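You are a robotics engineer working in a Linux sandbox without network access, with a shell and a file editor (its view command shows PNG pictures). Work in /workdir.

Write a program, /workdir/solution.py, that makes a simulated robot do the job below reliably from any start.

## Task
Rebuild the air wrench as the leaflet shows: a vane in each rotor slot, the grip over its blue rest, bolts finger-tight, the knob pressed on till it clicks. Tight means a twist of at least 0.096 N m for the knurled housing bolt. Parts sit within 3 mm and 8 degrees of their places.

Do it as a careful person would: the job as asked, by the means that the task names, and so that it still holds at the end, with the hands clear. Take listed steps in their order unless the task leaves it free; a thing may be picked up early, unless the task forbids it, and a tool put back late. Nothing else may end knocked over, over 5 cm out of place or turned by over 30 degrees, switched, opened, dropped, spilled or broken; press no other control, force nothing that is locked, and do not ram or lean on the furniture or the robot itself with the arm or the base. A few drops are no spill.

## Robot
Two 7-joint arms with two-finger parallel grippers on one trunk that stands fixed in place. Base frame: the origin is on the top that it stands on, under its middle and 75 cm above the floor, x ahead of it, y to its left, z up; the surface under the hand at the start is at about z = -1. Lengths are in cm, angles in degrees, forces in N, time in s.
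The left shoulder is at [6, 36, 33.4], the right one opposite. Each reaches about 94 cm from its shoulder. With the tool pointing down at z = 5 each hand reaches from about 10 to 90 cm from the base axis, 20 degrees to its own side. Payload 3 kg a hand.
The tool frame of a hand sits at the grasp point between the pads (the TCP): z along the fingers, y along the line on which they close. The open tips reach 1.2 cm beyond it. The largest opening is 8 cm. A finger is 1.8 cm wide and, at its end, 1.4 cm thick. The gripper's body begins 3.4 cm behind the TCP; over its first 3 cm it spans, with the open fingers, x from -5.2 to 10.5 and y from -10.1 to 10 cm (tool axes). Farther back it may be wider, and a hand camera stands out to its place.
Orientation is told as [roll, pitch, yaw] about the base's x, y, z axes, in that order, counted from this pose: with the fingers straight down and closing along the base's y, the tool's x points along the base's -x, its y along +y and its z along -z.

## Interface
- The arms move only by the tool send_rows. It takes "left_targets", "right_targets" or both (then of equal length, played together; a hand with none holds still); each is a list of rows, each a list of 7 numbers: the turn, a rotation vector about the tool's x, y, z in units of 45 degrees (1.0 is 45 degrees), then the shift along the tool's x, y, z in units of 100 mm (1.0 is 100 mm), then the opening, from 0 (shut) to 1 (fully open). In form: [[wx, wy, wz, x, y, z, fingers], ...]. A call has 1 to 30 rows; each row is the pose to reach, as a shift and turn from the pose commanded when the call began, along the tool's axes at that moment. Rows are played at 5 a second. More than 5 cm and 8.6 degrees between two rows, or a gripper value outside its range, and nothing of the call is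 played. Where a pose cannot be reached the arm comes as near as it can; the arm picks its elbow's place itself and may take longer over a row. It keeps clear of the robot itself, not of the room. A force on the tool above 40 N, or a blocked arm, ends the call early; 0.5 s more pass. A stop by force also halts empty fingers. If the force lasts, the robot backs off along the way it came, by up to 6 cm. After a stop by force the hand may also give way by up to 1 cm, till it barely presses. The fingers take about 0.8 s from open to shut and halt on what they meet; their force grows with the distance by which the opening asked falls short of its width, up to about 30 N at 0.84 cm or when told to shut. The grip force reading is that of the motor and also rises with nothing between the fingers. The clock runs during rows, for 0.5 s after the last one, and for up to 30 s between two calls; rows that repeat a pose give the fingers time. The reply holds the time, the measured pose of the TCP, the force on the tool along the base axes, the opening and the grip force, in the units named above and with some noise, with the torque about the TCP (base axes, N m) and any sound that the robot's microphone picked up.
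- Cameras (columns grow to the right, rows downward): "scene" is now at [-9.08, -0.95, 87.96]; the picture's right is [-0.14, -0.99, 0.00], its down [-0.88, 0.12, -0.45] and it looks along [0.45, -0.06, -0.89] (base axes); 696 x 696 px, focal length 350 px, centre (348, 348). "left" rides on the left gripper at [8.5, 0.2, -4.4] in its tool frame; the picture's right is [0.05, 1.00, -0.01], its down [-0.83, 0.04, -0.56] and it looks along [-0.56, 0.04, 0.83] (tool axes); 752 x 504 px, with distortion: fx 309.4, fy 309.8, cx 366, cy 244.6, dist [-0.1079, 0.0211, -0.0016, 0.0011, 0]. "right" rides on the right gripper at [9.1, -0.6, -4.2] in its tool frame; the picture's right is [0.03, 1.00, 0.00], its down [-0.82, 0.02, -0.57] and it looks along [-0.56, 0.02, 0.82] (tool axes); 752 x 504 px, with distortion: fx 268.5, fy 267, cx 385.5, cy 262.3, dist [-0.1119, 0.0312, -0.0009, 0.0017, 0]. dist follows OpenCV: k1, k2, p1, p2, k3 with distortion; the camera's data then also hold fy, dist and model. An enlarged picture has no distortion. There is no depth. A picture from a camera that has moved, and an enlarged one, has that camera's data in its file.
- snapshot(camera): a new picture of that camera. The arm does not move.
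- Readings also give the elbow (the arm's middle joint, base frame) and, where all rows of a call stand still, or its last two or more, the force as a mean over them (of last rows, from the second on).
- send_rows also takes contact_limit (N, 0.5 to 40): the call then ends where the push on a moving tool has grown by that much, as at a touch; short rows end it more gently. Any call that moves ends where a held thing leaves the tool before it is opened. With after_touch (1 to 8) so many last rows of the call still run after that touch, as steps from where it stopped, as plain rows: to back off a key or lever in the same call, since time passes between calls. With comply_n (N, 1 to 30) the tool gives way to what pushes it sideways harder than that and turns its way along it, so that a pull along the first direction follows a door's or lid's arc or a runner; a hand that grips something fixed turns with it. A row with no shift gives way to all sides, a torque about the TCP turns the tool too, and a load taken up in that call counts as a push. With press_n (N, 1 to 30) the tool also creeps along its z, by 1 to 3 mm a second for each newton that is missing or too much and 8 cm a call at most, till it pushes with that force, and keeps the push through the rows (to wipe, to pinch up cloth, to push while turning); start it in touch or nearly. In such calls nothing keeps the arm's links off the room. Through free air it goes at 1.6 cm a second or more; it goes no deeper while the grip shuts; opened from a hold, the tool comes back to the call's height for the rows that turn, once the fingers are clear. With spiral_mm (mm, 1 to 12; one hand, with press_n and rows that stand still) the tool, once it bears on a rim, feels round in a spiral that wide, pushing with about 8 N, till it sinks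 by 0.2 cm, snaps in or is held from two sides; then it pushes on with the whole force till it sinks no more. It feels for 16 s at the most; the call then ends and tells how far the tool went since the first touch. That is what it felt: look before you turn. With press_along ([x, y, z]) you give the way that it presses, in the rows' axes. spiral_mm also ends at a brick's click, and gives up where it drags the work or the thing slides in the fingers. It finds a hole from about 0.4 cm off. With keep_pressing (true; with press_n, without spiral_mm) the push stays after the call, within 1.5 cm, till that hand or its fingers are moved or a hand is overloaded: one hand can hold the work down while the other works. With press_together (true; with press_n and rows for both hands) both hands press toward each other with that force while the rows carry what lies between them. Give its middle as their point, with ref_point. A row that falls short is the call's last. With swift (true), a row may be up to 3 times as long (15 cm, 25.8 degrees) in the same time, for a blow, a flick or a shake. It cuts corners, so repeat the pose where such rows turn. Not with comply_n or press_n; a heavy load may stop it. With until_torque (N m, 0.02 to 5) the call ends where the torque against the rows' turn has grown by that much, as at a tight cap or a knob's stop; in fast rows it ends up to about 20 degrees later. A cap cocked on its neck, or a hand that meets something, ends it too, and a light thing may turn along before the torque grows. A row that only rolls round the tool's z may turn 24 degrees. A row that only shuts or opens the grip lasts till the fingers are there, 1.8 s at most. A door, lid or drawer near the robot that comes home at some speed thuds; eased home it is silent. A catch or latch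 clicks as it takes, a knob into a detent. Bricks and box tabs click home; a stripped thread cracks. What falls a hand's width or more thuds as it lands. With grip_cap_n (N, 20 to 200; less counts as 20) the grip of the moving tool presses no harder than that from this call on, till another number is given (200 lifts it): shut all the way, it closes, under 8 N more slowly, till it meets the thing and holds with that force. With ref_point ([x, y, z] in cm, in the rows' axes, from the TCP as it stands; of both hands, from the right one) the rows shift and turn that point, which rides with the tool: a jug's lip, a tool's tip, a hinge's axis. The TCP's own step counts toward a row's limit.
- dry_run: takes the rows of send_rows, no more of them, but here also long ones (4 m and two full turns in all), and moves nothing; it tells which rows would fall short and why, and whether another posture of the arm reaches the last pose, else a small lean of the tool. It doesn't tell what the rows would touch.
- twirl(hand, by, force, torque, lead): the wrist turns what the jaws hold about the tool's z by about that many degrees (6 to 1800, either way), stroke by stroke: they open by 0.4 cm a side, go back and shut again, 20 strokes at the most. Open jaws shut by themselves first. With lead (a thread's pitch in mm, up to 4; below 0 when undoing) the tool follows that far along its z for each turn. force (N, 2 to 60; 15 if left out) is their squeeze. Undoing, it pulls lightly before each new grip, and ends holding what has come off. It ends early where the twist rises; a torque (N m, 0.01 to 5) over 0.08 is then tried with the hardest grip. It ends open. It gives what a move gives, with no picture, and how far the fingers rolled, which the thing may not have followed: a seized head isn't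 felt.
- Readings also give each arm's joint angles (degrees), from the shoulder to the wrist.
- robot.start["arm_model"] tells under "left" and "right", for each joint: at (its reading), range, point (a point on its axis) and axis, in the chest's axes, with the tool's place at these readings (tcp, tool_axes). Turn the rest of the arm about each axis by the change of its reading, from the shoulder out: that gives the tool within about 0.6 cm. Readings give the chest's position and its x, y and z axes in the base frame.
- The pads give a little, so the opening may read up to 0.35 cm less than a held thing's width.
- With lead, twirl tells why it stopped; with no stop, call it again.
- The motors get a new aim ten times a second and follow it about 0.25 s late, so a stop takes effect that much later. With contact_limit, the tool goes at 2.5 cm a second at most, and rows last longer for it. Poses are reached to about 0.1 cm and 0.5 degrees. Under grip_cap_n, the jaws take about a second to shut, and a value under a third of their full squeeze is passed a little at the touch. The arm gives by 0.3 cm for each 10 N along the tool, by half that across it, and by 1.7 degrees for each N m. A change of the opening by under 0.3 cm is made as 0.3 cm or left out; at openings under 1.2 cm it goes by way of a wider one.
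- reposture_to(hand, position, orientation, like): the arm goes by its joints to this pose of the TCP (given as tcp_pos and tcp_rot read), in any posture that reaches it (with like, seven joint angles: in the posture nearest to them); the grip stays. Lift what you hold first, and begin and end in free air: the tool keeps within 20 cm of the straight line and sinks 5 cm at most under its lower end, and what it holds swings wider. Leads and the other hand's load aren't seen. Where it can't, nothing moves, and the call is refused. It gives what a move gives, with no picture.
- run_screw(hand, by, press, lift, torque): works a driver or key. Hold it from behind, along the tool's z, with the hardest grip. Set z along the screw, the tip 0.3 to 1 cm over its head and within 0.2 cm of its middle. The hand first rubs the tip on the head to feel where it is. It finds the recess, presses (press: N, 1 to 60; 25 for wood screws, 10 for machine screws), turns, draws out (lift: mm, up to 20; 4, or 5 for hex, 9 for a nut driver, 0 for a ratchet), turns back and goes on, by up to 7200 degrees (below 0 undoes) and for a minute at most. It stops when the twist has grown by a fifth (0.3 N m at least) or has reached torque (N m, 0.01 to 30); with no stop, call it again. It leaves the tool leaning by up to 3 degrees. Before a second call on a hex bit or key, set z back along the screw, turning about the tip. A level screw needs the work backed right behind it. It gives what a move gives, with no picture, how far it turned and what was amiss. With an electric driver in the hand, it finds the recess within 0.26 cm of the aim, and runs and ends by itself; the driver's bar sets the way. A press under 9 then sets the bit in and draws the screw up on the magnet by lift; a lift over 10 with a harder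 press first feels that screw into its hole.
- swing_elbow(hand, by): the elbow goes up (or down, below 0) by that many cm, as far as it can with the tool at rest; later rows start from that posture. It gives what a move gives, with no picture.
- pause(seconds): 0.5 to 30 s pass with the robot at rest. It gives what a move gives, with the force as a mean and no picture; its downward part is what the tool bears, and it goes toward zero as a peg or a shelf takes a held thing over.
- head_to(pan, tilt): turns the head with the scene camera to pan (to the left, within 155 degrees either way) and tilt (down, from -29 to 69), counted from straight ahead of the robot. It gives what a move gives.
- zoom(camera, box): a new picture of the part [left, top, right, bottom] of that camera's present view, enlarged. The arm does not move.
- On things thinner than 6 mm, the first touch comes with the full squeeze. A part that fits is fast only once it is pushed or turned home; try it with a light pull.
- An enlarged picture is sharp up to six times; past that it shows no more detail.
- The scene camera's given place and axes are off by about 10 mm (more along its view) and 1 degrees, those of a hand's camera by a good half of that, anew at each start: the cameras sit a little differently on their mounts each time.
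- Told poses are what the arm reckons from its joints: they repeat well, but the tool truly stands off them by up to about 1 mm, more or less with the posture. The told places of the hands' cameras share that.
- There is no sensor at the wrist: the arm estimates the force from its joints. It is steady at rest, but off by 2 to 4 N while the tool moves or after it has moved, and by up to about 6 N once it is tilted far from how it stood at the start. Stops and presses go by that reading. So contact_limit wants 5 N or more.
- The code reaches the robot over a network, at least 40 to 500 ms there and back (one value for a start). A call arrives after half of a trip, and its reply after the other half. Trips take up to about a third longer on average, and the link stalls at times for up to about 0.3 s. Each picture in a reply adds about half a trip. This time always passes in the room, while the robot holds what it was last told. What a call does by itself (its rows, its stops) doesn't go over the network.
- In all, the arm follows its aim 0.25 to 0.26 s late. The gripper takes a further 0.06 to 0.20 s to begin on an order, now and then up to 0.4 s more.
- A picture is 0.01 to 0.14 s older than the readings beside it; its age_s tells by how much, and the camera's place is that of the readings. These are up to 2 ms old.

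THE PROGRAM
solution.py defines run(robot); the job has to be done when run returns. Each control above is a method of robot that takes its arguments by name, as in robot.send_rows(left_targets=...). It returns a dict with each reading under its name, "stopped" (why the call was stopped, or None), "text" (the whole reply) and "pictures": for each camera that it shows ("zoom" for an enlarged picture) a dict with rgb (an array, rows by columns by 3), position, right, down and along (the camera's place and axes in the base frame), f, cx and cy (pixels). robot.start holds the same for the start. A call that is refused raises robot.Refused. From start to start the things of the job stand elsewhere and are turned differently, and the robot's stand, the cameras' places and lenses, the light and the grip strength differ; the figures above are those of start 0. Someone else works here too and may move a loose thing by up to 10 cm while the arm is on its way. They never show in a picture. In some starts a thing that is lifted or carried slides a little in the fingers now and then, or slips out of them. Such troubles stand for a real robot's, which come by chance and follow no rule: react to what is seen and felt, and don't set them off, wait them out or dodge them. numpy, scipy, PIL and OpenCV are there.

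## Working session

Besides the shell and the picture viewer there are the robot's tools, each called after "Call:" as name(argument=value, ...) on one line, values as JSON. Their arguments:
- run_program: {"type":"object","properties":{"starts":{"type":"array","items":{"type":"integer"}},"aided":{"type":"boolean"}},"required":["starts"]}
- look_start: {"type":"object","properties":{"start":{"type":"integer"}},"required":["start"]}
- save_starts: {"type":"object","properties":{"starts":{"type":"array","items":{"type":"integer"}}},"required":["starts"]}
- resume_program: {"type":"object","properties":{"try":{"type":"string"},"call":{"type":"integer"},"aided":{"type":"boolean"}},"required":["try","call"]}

Start 0 reads:
clock: 0.0
left_tcp_pos: [65.87, 16.95, 27.84]
left_tcp_rot: [0.0, 0.0, 0.0]
left_ft_force: [0.0, 0.0, 0.0]
left_wrist_torque: [0.0, 0.0, 0.0]
left_finger_gap: 8.0
left_gripper_force: 0.0
left_joint angles: [15.0, 16.5, 2.9, 104.7, -1.0, 58.8, 18.3]
left_elbow: [22.19, 31.2, 61.39]
right_tcp_pos: [50.79, -31.87, 32.68]
right_tcp_rot: [0.0, 0.0, 0.0]
right_ft_force: [0.0, 0.0, 0.0]
right_wrist_torque: [0.0, 0.0, 0.0]
right_finger_gap: 8.0
right_gripper_force: 0.1
right_joint angles: [0.7, -16.4, 4.3, 137.3, 1.4, 59.1, 4.1]
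right_elbow: [5.0, -35.38, 65.99]
chest position: [-0.0, -0.01, 33.41]
chest axes: [[1.0, 0.0, 0.0], [0.0, 1.0, 0.0], [0.0, 0.0, 1.0]]
head pan, tilt: [-7.8, 63.1]
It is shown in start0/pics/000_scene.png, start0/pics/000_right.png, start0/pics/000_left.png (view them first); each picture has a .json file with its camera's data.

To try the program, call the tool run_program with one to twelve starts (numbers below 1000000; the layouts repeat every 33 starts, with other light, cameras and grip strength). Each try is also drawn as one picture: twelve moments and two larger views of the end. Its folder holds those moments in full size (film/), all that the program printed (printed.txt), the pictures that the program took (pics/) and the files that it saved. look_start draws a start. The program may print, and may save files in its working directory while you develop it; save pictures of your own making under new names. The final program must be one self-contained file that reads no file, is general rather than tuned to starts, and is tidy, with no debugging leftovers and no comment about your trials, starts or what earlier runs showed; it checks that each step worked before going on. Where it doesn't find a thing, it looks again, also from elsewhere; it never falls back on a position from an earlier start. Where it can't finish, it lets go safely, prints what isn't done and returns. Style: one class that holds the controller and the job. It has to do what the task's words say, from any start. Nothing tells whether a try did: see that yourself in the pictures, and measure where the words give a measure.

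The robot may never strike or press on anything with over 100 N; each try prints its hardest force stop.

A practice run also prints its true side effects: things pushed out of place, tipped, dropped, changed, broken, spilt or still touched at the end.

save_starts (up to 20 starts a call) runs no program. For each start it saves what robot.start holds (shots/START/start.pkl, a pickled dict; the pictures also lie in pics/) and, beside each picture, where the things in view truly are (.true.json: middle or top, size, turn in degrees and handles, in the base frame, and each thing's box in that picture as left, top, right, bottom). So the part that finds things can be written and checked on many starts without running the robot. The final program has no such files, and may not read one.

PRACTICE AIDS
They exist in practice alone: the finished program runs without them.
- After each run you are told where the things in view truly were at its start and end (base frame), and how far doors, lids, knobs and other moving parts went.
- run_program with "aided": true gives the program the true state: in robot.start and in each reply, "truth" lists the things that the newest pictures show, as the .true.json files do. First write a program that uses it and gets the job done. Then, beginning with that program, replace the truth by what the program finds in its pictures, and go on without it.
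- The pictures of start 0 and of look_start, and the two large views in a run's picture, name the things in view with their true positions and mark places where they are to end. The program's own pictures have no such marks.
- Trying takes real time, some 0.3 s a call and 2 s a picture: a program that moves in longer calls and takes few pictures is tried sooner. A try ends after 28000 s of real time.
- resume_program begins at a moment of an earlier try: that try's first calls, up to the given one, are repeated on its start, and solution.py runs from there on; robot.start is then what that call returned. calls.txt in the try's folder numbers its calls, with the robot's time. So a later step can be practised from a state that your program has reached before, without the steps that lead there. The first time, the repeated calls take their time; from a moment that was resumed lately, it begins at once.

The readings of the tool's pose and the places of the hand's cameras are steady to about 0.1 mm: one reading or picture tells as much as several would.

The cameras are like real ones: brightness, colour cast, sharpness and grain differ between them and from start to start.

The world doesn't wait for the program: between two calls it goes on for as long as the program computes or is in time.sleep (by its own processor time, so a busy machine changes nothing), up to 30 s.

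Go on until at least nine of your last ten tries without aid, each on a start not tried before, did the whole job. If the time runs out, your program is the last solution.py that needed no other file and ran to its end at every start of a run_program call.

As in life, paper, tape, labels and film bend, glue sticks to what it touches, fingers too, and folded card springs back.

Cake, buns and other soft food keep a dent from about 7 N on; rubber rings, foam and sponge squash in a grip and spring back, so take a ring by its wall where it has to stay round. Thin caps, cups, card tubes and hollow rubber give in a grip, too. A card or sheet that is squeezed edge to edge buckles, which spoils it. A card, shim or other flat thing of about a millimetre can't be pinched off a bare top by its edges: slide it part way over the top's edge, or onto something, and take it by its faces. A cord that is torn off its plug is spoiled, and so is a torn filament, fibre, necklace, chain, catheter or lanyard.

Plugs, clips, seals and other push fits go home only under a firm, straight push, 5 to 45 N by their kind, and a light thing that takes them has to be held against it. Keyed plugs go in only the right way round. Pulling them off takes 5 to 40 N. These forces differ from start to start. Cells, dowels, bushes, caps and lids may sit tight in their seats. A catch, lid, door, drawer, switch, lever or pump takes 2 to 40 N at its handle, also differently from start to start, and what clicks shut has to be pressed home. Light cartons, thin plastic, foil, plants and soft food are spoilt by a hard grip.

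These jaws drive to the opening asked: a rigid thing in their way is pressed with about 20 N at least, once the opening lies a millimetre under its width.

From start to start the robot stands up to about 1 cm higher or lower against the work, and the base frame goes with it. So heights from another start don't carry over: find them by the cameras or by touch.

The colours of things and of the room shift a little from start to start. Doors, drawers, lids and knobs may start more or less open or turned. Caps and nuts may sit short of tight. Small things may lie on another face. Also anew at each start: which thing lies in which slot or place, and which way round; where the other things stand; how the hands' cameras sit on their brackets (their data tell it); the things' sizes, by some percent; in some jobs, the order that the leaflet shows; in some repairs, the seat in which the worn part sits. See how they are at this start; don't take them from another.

```bash
cd /workdir; ls -laR . | head -60; for f in start0/pics/*.json; do echo $f; cat $f; echo; done; nproc; free -g; python3 -V
```

```text
.:
total 16
drwxr-xr-x  4 agent agent 4096 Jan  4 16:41 .
drwxr-xr-x 22 root  root  4096 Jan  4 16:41 ..
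drwxr-xr-x  2 agent agent 4096 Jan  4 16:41 pics
drwxr-xr-x  3 agent agent 4096 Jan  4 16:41 start0

./pics:
total 8
drwxr-xr-x 2 agent agent 4096 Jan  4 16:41 .
drwxr-xr-x 4 agent agent 4096 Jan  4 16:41 ..

./start0:
total 12
drwxr-xr-x 3 agent agent 4096 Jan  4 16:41 .
drwxr-xr-x 4 agent agent 4096 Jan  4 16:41 ..
drwxr-xr-x 2 agent agent 4096 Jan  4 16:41 pics

./start0/pics:
total 1648
drwxr-xr-x 2 agent agent   4096 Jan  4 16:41 .
drwxr-xr-x 3 agent agent   4096 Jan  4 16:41 ..
-rw-r--r-- 1 agent agent    271 Jan  1  1970 000_left.json
-rw-r--r-- 1 agent agent 452748 Jan  1  1970 000_left.png
-rw-r--r-- 1 agent agent    273 Jan  1  1970 000_right.json
-rw-r--r-- 1 agent agent 434121 Jan  1  1970 000_right.png
-rw-r--r-- 1 agent agent    196 Jan  1  1970 000_scene.json
-rw-r--r-- 1 agent agent 774567 Jan  1  1970 000_scene.png
start0/pics/000_left.json
{"position": [57.32, 17.18, 32.2], "right": [-0.0541, 0.9984, 0.0125], "down": [0.828, 0.0379, 0.5594], "along": [0.5581, 0.0406, -0.8288], "f": 309.4, "cx": 366.0, "cy": 244.6, "fy": 309.8, "dist": [-0.1079, 0.0211, -0.0016, 0.0011, 0], "model": "radial", "age_s": 0.09}
start0/pics/000_right.json
{"position": [41.67, -32.41, 36.88], "right": [-0.0295, 0.9995, 0.0026], "down": [0.824, 0.0228, 0.566], "along": [0.5657, 0.0189, -0.8244], "f": 268.5, "cx": 385.5, "cy": 262.3, "fy": 267.0, "dist": [-0.1119, 0.0312, -0.0009, 0.0017, 0], "model": "radial", "age_s": 0.094}
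start0/pics/000_scene.json
{"position": [-9.08, -0.95, 87.96], "right": [-0.1354, -0.9908, 0.0], "down": [-0.8836, 0.1208, -0.4523], "along": [0.4482, -0.0613, -0.8919], "f": 350.0, "cx": 348.0, "cy": 348.0, "age_s": 0.086}
2
               total        used        free      shared  buff/cache   available
Mem:               3           0           3           0           0           3
Swap:              0           0           0
Python 3.13.15
```

View /workdir/start0/pics/000_scene.png

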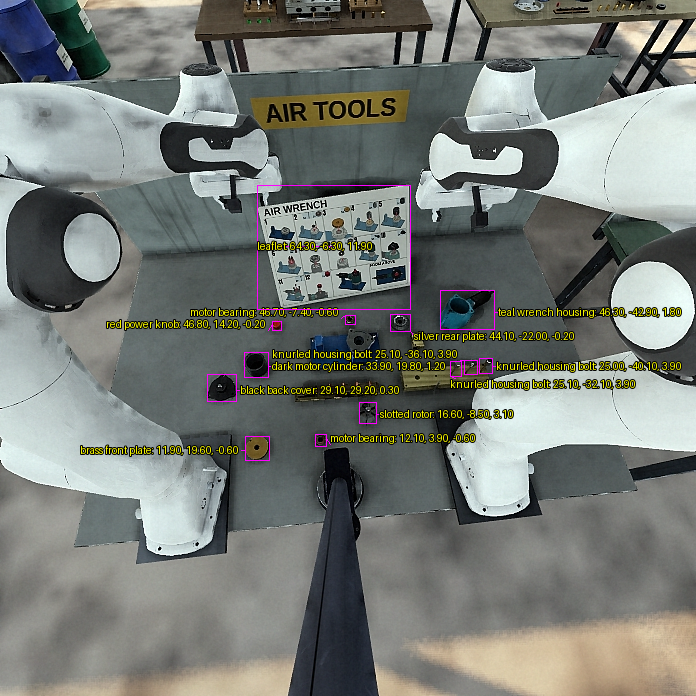

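View /workdir/start0/pics/000_right.png

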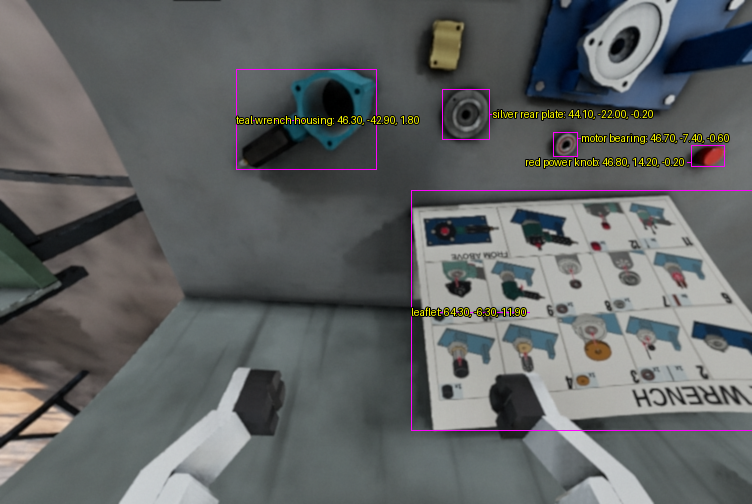

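View /workdir/start0/pics/000_left.png

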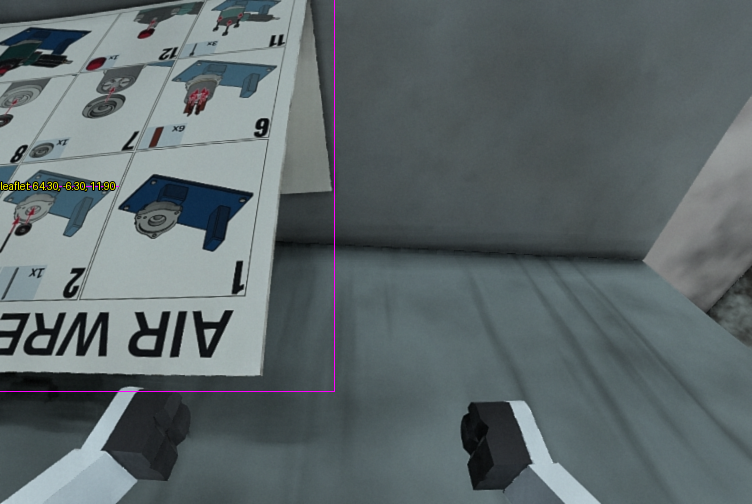

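Call:
save_starts(starts=[0,1,2,3,4,5,6,7,8,9,10,11,12,13,14,15,16,17,18,19])

```text
shots/0: start.pkl, pics/000_scene.true.json, pics/000_right.true.json, pics/000_left.true.json
shots/1: start.pkl, pics/000_scene.true.json, pics/000_right.true.json, pics/000_left.true.json
shots/2: start.pkl, pics/000_scene.true.json, pics/000_right.true.json, pics/000_left.true.json
shots/3: start.pkl, pics/000_scene.true.json, pics/000_right.true.json, pics/000_left.true.json
shots/4: start.pkl, pics/000_scene.true.json, pics/000_right.true.json, pics/000_left.true.json
shots/5: start.pkl, pics/000_scene.true.json, pics/000_right.true.json, pics/000_left.true.json
shots/6: start.pkl, pics/000_scene.true.json, pics/000_right.true.json, pics/000_left.true.json
shots/7: start.pkl, pics/000_scene.true.json, pics/000_right.true.json, pics/000_left.true.json
shots/8: start.pkl, pics/000_scene.true.json, pics/000_right.true.json, pics/000_left.true.json
shots/9: start.pkl, pics/000_scene.true.json, pics/000_right.true.json, pics/000_left.true.json
shots/10: start.pkl, pics/000_scene.true.json, pics/000_right.true.json, pics/000_left.true.json
shots/11: start.pkl, pics/000_scene.true.json, pics/000_right.true.json, pics/000_left.true.json
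shots/12: start.pkl, pics/000_scene.true.json, pics/000_right.true.json, pics/000_left.true.json
shots/13: start.pkl, pics/000_scene.true.json, pics/000_right.true.json, pics/000_left.true.json
shots/14: start.pkl, pics/000_scene.true.json, pics/000_right.true.json, pics/000_left.true.json
shots/15: start.pkl, pics/000_scene.true.json, pics/000_right.true.json, pics/000_left.true.json
shots/16: start.pkl, pics/000_scene.true.json, pics/000_right.true.json, pics/000_left.true.json
shots/17: start.pkl, pics/000_scene.true.json, pics/000_right.true.json, pics/000_left.true.json
shots/18: start.pkl, pics/000_scene.true.json, pics/000_right.true.json, pics/000_left.true.json
shots/19: start.pkl, pics/000_scene.true.json, pics/000_right.true.json, pics/000_left.true.json
```

```bash
cd /workdir; cat > solution.py <<'EOF'
import numpy as np
from PIL import Image
def run(robot):
    s = robot.start
    for k,v in s.items():
        if k!='pictures': print(k, v)
    def z(name, cam, box):
        r = robot.zoom(camera=cam, box=box)
        p = r['pictures']['zoom']
        print(name, {k:v for k,v in p.items() if k!='rgb'}, p['rgb'].shape)
        Image.fromarray(p['rgb']).save(name+'.png')
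    z('leaf','scene',[255,170,415,330])
    z('leaf1','scene',[255,190,335,270])
    z('leaf2','scene',[330,180,410,260])
    z('leaf3','scene',[265,235,345,315])
    z('leaf4','scene',[330,225,410,305])
    z('fix','scene',[290,305,410,425])
    z('rgt','scene',[390,280,510,400])
    z('lft','scene',[195,310,315,430])
    z('near','scene',[240,370,390,480])
EOF
```

```text
(no output)
```

Call:
run_program(starts=[0], aided=true)

```text
start 0: the program ran to its end; ended at 8 s after 9 calls; force stops 0; side effects: none; picture: runs/002_start0/film.png
truly, at the start (base frame, cm): motor bearing middle [46.7, -7.4, -0.6], turned 27.0 degrees; brass front plate middle [11.9, 19.6, -0.6], turned 41.0 degrees; slotted rotor middle [16.6, -8.5, 3.1], turned -165.0 degrees; dark motor cylinder middle [33.9, 19.8, 1.2], turned 50.0 degrees; silver rear plate middle [44.1, -22.0, -0.2], turned -133.0 degrees; motor bearing middle [12.1, 3.9, -0.6], turned -154.0 degrees; teal wrench housing middle [46.3, -42.9, 1.8], turned 119.0 degrees; black back cover middle [29.1, 29.2, 0.3], turned -3.0 degrees; knurled housing bolt middle [25.1, -32.1, 3.9], turned -91.0 degrees; knurled housing bolt middle [25.1, -36.1, 3.9], turned -91.0 degrees; knurled housing bolt middle [25.0, -40.1, 3.9], turned -91.0 degrees; red power knob middle [46.8, 14.2, -0.2], turned 126.0 degrees; leaflet middle [64.3, -6.3, 11.9], turned -84.0 degrees
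truly, at the end (base frame, cm): motor bearing middle [46.7, -7.4, -0.6], turned 27.0 degrees; brass front plate middle [11.9, 19.6, -0.6], turned 41.0 degrees; slotted rotor middle [16.6, -8.5, 3.1], turned -165.0 degrees; dark motor cylinder middle [33.9, 19.8, 1.2], turned 50.0 degrees; rotor vane middle [24.6, 7.2, 1.8], turned -1.0 degrees; rotor vane middle [24.6, 3.7, 1.8], turned -1.0 degrees; rotor vane middle [24.5, 0.3, 1.8], turned -1.0 degrees; rotor vane middle [24.5, -3.2, 1.8], turned -1.0 degrees; rotor vane middle [24.4, -6.7, 1.8], turned -1.0 degrees; rotor vane middle [24.3, -10.2, 1.8], turned -1.0 degrees; silver rear plate middle [44.1, -22.0, -0.2], turned -133.0 degrees; motor bearing middle [12.1, 3.9, -0.6], turned -154.0 degrees; teal wrench housing middle [46.3, -42.9, 1.8], turned 119.0 degrees; black back cover middle [29.1, 29.2, 0.3], turned -3.0 degrees; knurled housing bolt middle [25.1, -32.1, 3.9], turned -91.0 degrees; knurled housing bolt middle [25.1, -36.1, 3.9], turned -91.0 degrees
 [-0.0722, 0.9974, -0.0001], [-0.0001, -0.0001, -1.0]], 'slides': [False, False, False, False, False, False, False], 'tcp': [50.8, -31.87, -0.72], 'tool_axes': [[-1.0, 0.0001, 0.0001], [0.0001, 1.0, -0.0001], [-0.0001, -0.0001, -1.0]]}}
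leaf {'position': array([-9.08, -0.95, 87.96]), 'right': array([-0.1354, -0.9908,  0.    ]), 'down': array([-0.8836,  0.1208, -0.4523]), 'along': array([ 0.4482, -0.0613, -0.8919]), 'f': 1522.7, 'cx': 404.6, 'cy': 774.3, 'age_s': 0.092} (696, 696, 3)
leaf1 {'position': array([-9.08, -0.95, 87.96]), 'right': array([-0.1354, -0.9908,  0.    ]), 'down': array([-0.8836,  0.1208, -0.4523]), 'along': array([ 0.4482, -0.0613, -0.8919]), 'f': 3045.3, 'cx': 809.1, 'cy': 1374.6, 'age_s': 0.103} (696, 696, 3)
leaf2 {'position': array([-9.08, -0.95, 87.96]), 'right': array([-0.1354, -0.9908,  0.    ]), 'down': array([-0.8836,  0.1208, -0.4523]), 'along': array([ 0.4482, -0.0613, -0.8919]), 'f': 3045.3, 'cx': 156.6, 'cy': 1461.6, 'age_s': 0.088} (696, 696, 3)
leaf3 {'position': array([-9.08, -0.95, 87.96]), 'right': array([-0.1354, -0.9908,  0.    ]), 'down': array([-0.8836,  0.1208, -0.4523]), 'along': array([ 0.4482, -0.0613, -0.8919]), 'f': 3045.3, 'cx': 722.1, 'cy': 983.1, 'age_s': 0.093} (696, 696, 3)
leaf4 {'position': array([-9.08, -0.95, 87.96]), 'right': array([-0.1354, -0.9908,  0.    ]), 'down': array([-0.8836,  0.1208, -0.4523]), 'along': array([ 0.4482, -0.0613, -0.8919]), 'f': 3045.3, 'cx': 156.6, 'cy': 1070.1, 'age_s': 0.091} (696, 696, 3)
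fix {'position': array([-9.08, -0.95, 87.96]), 'right': array([-0.1354, -0.9908,  0.    ]), 'down': array([-0.8836,  0.1208, -0.4523]), 'along': array([ 0.4482, -0.0613, -0.8919]), 'f': 2030.2, 'cx': 336.4, 'cy': 249.4, 'age_s': 0.085} (696, 696, 3)
rgt {'position': array([-9.08, -0.95, 87.96]), 'right': array([-0.1354, -0.9908,  0.    ]), 'down': array([-0.8836,  0.1208, -0.4523]), 'along': array([ 0.4482, -0.0613, -0.8919]), 'f': 2030.2, 'cx': -243.6, 'cy': 394.4, 'age_s': 0.097} (696, 696, 3)
lft {'position': array([-9.08, -0.95, 87.96]), 'right': array([-0.1354, -0.9908,  0.    ]), 'down': array([-0.8836,  0.1208, -0.4523]), 'along': array([ 0.4482, -0.0613, -0.8919]), 'f': 2030.2, 'cx': 887.4, 'cy': 220.4, 'age_s': 0.085} (696, 696, 3)
near {'position': array([-9.08, -0.95, 87.96]), 'right': array([-0.1354, -0.9908,  0.    ]), 'down': array([-0.8836,  0.1208, -0.4523]), 'along': array([ 0.4482, -0.0613, -0.8919]), 'f': 1624.2, 'cx': 501.1, 'cy': -9.3, 'age_s': 0.086} (696, 696, 3)
```

```bash
cd /workdir; ls -R runs/002_start0; cat runs/002_start0/printed.txt | head -60; cat runs/002_start0/calls.txt; cat shots/0/pics/000_scene.true.json
```

```text
runs/002_start0:
calls.txt
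film
film.png
fix.png
leaf.png
leaf1.png
leaf2.png
leaf3.png
leaf4.png
lft.png
near.png
pics
printed.txt
rgt.png
solution.py

runs/002_start0/film:
00_0s.png
01_0s.png
02_0s.png
03_5s.png
04_5s.png
05_5s.png
06_5s.png
07_5s.png
08_5s.png
09_8s.png
10_8s.png
11_8s.png

runs/002_start0/pics:
000_left.json
000_left.png
000_right.json
000_right.png
000_scene.json
000_scene.png
001_zoom.json
001_zoom.png
002_zoom.json
002_zoom.png
003_zoom.json
003_zoom.png
004_zoom.json
004_zoom.png
005_zoom.json
005_zoom.png
006_zoom.json
006_zoom.png
007_zoom.json
007_zoom.png
009_zoom.json
009_zoom.png
010_zoom.json
010_zoom.png
stopped None
text clock: 0.0
left_tcp_pos: [65.87, 16.95, 27.84]
left_tcp_rot: [0.0, 0.0, 0.0]
left_ft_force: [0.0, 0.0, 0.0]
left_wrist_torque: [0.0, 0.0, 0.0]
left_finger_gap: 8.0
left_gripper_force: 0.0
left_joint angles: [15.0, 16.5, 2.9, 104.7, -1.0, 58.8, 18.3]
left_elbow: [22.19, 31.2, 61.39]
right_tcp_pos: [50.79, -31.87, 32.68]
right_tcp_rot: [0.0, 0.0, 0.0]
right_ft_force: [0.0, 0.0, 0.0]
right_wrist_torque: [0.0, 0.0, 0.0]
right_finger_gap: 8.0
right_gripper_force: 0.1
right_joint angles: [0.7, -16.4, 4.3, 137.3, 1.4, 59.1, 4.1]
right_elbow: [5.0, -35.38, 65.99]
chest position: [-0.0, -0.01, 33.41]
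chest axes: [[1.0, 0.0, 0.0], [0.0, 1.0, 0.0], [0.0, 0.0, 1.0]]
head pan, tilt: [-7.8, 63.1]
clock 0.0
left_tcp_pos [65.87, 16.95, 27.84]
left_tcp_rot [0.0, 0.0, 0.0]
left_ft_force [0.0, 0.0, 0.0]
left_wrist_torque [0.0, 0.0, 0.0]
left_finger_gap 8.0
left_gripper_force 0.0
left_joint angles [15.0, 16.5, 2.9, 104.7, -1.0, 58.8, 18.3]
left_elbow [22.19, 31.2, 61.39]
right_tcp_pos [50.79, -31.87, 32.68]
right_tcp_rot [0.0, 0.0, 0.0]
right_ft_force [0.0, 0.0, 0.0]
right_wrist_torque [0.0, 0.0, 0.0]
right_finger_gap 8.0
right_gripper_force 0.1
right_joint angles [0.7, -16.4, 4.3, 137.3, 1.4, 59.1, 4.1]
right_elbow [5.0, -35.38, 65.99]
chest position [-0.0, -0.01, 33.41]
chest axes [[1.0, 0.0, 0.0], [0.0, 1.0, 0.0], [0.0, 0.0, 1.0]]
head pan, tilt [-7.8, 63.1]
truth [{'name': 'motor bearing', 'centre': [46.7, -7.4, -0.6], 'size': [2.8, 2.8, 0.8], 'yaw': 27.0, 'tilt': 0, 'foot_top_z': [-1.0, -0.2]}, {'name': 'brass front plate', 'centre': [11.9, 19.6, -0.6], 'size': [5.6, 5.6, 0.8], 'yaw': 41.0, 'tilt': 0, 'foot_top_z': [-1.0, -0.2]}, {'name': 'slotted rotor', 'centre': [16.6, -8.5, 3.1], 'size': [4.0, 4.0, 8.1], 'yaw': -165.0, 'tilt': 0, 'foot_top_z': [-1.0, 7.2]}, {'name': 'dark motor cylinder', 'centre': [33.9, 19.8, 1.2], 'size': [5.6, 5.6, 4.4], 'yaw': 50.0, 'tilt': 0, 'foot_top_z': [-1.0, 3.4]}, {'name': 'silver rear plate', 'centre': [44.1, -22.0, -0.2], 'size': [5.6, 5.6, 1.6], 'yaw': -133.0, 'tilt': 0, 'foot_top_z': [-1.0, 0.6]}, {'name': 'motor bearing', 'centre': [12.1, 3.9, -0.6], 'size': [2.8, 2.8, 0.8], 'yaw': -154.0, 'tilt': 0, 'foot_top_z': [-1.0, -0.2]}, {'name': 'teal wrench housing', 'centre': [46.3, -42.9, 1.8], 'size': [20.8, 7.6, 6.6], 'yaw': 119.0, 'tilt': 10, 'foot_top_z': [-3.2, 6.8]}, {'name': 'black back cover', 'centre': [29.1, 29.2, 0.3], 'size': [7.6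, 7.6, 2.6], 'yaw': -3.0, 'tilt': 0, 'foot_top_z': [-1.0, 1.6]}, {'name': 'knurled housing bolt', 'centre': [25.1, -32.1, 3.9], 'size': [1.4, 1.4, 9.8], 'yaw': -91.0, 'tilt': 2, 'foot_top_z': [-1.0, 8.9]}, {'name': 'knurled housing bolt', 'centre': [25.1, -36.1, 3.9], 'size': [1.4, 1.4, 9.8], 'yaw': -91.0, 'tilt': 2, 'foot_top_z': [-1.0, 8.9]}, {'name': 'knurled housing bolt', 'centre': [25.0, -40.1, 3.9], 'size': [1.4, 1.4, 9.8], 'yaw': -91.0, 'tilt': 2, 'foot_top_z': [-1.0, 8.9]}, {'name': 'red power knob', 'centre': [46.8, 14.2, -0.2], 'size': [2.4, 2.4, 1.6], 'yaw': 126.0, 'tilt': 0, 'foot_top_z': [-1.0, 0.6]}, {'name': 'leaflet', 'centre': [64.3, -6.3, 11.9], 'size': [40.6, 18.6, 25.7], 'yaw': -84.0, 'tilt': 0, 'foot_top_z': [-1.0, 24.7]}]
arm_model {'left': {'at': [14.95, 16.52, 2.94, 104.66, -0.96, 58.82, 18.28], 'range': [[-164.0, 164.0], [-99.0, 99.0], [-164.0, 164.0], [6.0, 174.0], [-164.0, 164.0], [-33.0, 179.0], [-209.0, 119.0]], 'point': [[6.0, 36.0, 0.0], [6.0, 36.0, 0.0], [14.68, 33.68, 30.3], [22.2, 31.24, 27.96], [57.5, 19.73, 15.15], [57.5, 19.73, 15.15], [65.86, 16.96, 4.46]], 'axis': [[0.0, 0.0, -1.0], [0.258, 0.9661, 0.0], [-0.2747, 0.0733, -0.9587], [0.3052, 0.9522, -0.0146], [-0.8126, 0.2684, 0.5173], [0.3134, 0.9496, -0.0003], [-0.0004, 0.0004, 1.0]], 'slides': [False, False, False, False, False, False, False], 'tcp': [65.87, 16.96, -5.54], 'tool_axes': [[-1.0, -0.0002, -0.0004], [-0.0002, 1.0, -0.0004], [0.0004, -0.0004, -1.0]]}, 'right': {'at': [0.71, -16.41, 4.33, 137.3, 1.42, 59.08, 4.14], 'range': [[-164.0, 164.0], [-99.0, 99.0], [-164.0, 164.0], [6.0, 174.0], [-164.0, 164.0], [-33.0, 179.0], [-209.0, 119.0]], 'point': [[6.0, -36.0, 0.0], [6.0, -36.0, 0.0], [-2.93, -36.11, 30.32], [4.96, -35.39, 32.64], [42.02, -32.5, 19.98], [42.02, -32.5, 19.98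], [50.8, -31.87, 9.28]], 'axis': [[0.0, 0.0, 1.0], [-0.0124, 0.9999, 0.0], [-0.2825, -0.0035, 0.9593], [-0.0848, 0.9962, -0.0213], [0.8556, 0.0619, -0.5139], [-0.0722, 0.9974, -0.0001], [-0.0001, -0.0001, -1.0]], 'slides': [False, False, False, False, False, False, False], 'tcp': [50.8, -31.87, -0.72], 'tool_axes': [[-1.0, 0.0001, 0.0001], [0.0001, 1.0, -0.0001], [-0.0001, -0.0001, -1.0]]}}
leaf {'position': array([-9.08, -0.95, 87.96]), 'right': array([-0.1354, -0.9908,  0.    ]), 'down': array([-0.8836,  0.1208, -0.4523]), 'along': array([ 0.4482, -0.0613, -0.8919]), 'f': 1522.7, 'cx': 404.6, 'cy': 774.3, 'age_s': 0.092} (696, 696, 3)
leaf1 {'position': array([-9.08, -0.95, 87.96]), 'right': array([-0.1354, -0.9908,  0.    ]), 'down': array([-0.8836,  0.1208, -0.4523]), 'along': array([ 0.4482, -0.0613, -0.8919]), 'f': 3045.3, 'cx': 809.1, 'cy': 1374.6, 'age_s': 0.103} (696, 696, 3)
leaf2 {'position': array([-9.08, -0.95, 87.96]), 'right': array([-0.1354, -0.9908,  0.    ]), 'down': array([-0.8836,  0.1208, -0.4523]), 'along': array([ 0.4482, -0.0613, -0.8919]), 'f': 3045.3, 'cx': 156.6, 'cy': 1461.6, 'age_s': 0.088} (696, 696, 3)
leaf3 {'position': array([-9.08, -0.95, 87.96]), 'right': array([-0.1354, -0.9908,  0.    ]), 'down': array([-0.8836,  0.1208, -0.4523]), 'along': array([ 0.4482, -0.0613, -0.8919]), 'f': 3045.3, 'cx': 722.1, 'cy': 983.1, 'age_s': 0.093} (696, 696, 3)
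leaf4 {'position': array([-9.08, -0.95, 87.96]), 'right': array([-0.1354, -0.9908,  0.    ]), 'down': array([-0.8836,  0.1208, -0.4523]), 'along': array([ 0.4482, -0.0613, -0.8919]), 'f': 3045.3, 'cx': 156.6, 'cy': 1070.1, 'age_s': 0.091} (696, 696, 3)
fix {'position': array([-9.08, -0.95, 87.96]), 'right': array([-0.1354, -0.9908,  0.    ]), 'down': array([-0.8836,  0.1208, -0.4523]), 'along': array([ 0.4482, -0.0613, -0.8919]), 'f': 2030.2, 'cx': 336.4, 'cy': 249.4, 'age_s': 0.085} (696, 696, 3)
rgt {'position': array([-9.08, -0.95, 87.96]), 'right': array([-0.1354, -0.9908,  0.    ]), 'down': array([-0.8836,  0.1208, -0.4523]), 'along': array([ 0.4482, -0.0613, -0.8919]), 'f': 2030.2, 'cx': -243.6, 'cy': 394.4, 'age_s': 0.097} (696, 696, 3)
lft {'position': array([-9.08, -0.95, 87.96]), 'right': array([-0.1354, -0.9908,  0.    ]), 'down': array([-0.8836,  0.1208, -0.4523]), 'along': array([ 0.4482, -0.0613, -0.8919]), 'f': 2030.2, 'cx': 887.4, 'cy': 220.4, 'age_s': 0.085} (696, 696, 3)
near {'position': array([-9.08, -0.95, 87.96]), 'right': array([-0.1354, -0.9908,  0.    ]), 'down': array([-0.8836,  0.1208, -0.4523]), 'along': array([ 0.4482, -0.0613, -0.8919]), 'f': 1624.2, 'cx': 501.1, 'cy': -9.3, 'age_s': 0.086} (696, 696, 3)
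1 0.2 s zoom
2 1.1 s zoom
3 1.9 s zoom
4 2.8 s zoom
5 3.7 s zoom
6 4.5 s zoom
7 5.4 s zoom
8 6.3 s zoom
9 7.2 s zoom
{"time_s": 0.0, "things": [{"name": "motor bearing", "centre": [46.7, -7.4, -0.6], "size": [2.8, 2.8, 0.8], "yaw": 27.0, "tilt": 0, "foot_top_z": [-1.0, -0.2], "box": [345, 315, 355, 324]}, {"name": "brass front plate", "centre": [11.9, 19.6, -0.6], "size": [5.6, 5.6, 0.8], "yaw": 41.0, "tilt": 0, "foot_top_z": [-1.0, -0.2], "box": [245, 436, 269, 460]}, {"name": "slotted rotor", "centre": [16.6, -8.5, 3.1], "size": [4.0, 4.0, 8.1], "yaw": -165.0, "tilt": 0, "foot_top_z": [-1.0, 7.2], "box": [359, 402, 376, 423]}, {"name": "dark motor cylinder", "centre": [33.9, 19.8, 1.2], "size": [5.6, 5.6, 4.4], "yaw": 50.0, "tilt": 0, "foot_top_z": [-1.0, 3.4], "box": [244, 352, 268, 377]}, {"name": "silver rear plate", "centre": [44.1, -22.0, -0.2], "size": [5.6, 5.6, 1.6], "yaw": -133.0, "tilt": 0, "foot_top_z": [-1.0, 0.6], "box": [390, 314, 410, 331]}, {"name": "motor bearing", "centre": [12.1, 3.9, -0.6], "size": [2.8, 2.8, 0.8], "yaw": -154.0, "tilt": 0, "foot_top_z": [-1.0, -0.2], "box": [315, 434, 326, 446]}, {"name": "teal wrench housing", "centre": [46.3, -42.9, 1.8], "size": [20.8, 7.6, 6.6], "yaw": 119.0, "tilt": 10, "foot_top_z": [-3.2, 6.8], "box": [440, 290, 494, 329]}, {"name": "black back cover", "centre": [29.1, 29.2, 0.3], "size": [7.6, 7.6, 2.6], "yaw": -3.0, "tilt": 0, "foot_top_z": [-1.0, 1.6], "box": [207, 374, 236, 401]}, {"name": "knurled housing bolt", "centre": [25.1, -32.1, 3.9], "size": [1.4, 1.4, 9.8], "yaw": -91.0, "tilt": 2, "foot_top_z": [-1.0, 8.9], "box": [450, 361, 461, 376]}, {"name": "knurled housing bolt", "centre": [25.1, -36.1, 3.9], "size": [1.4, 1.4, 9.8], "yaw": -91.0, "tilt": 2, "foot_top_z": [-1.0, 8.9], "box": [464, 360, 477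, 374]}, {"name": "knurled housing bolt", "centre": [25.0, -40.1, 3.9], "size": [1.4, 1.4, 9.8], "yaw": -91.0, "tilt": 2, "foot_top_z": [-1.0, 8.9], "box": [479, 358, 492, 373]}, {"name": "red power knob", "centre": [46.8, 14.2, -0.2], "size": [2.4, 2.4, 1.6], "yaw": 126.0, "tilt": 0, "foot_top_z": [-1.0, 0.6], "box": [272, 321, 281, 330]}, {"name": "leaflet", "centre": [64.3, -6.3, 11.9], "size": [40.6, 18.6, 25.7], "yaw": -84.0, "tilt": 0, "foot_top_z": [-1.0, 24.7], "box": [257, 185, 410, 309]}]}
```

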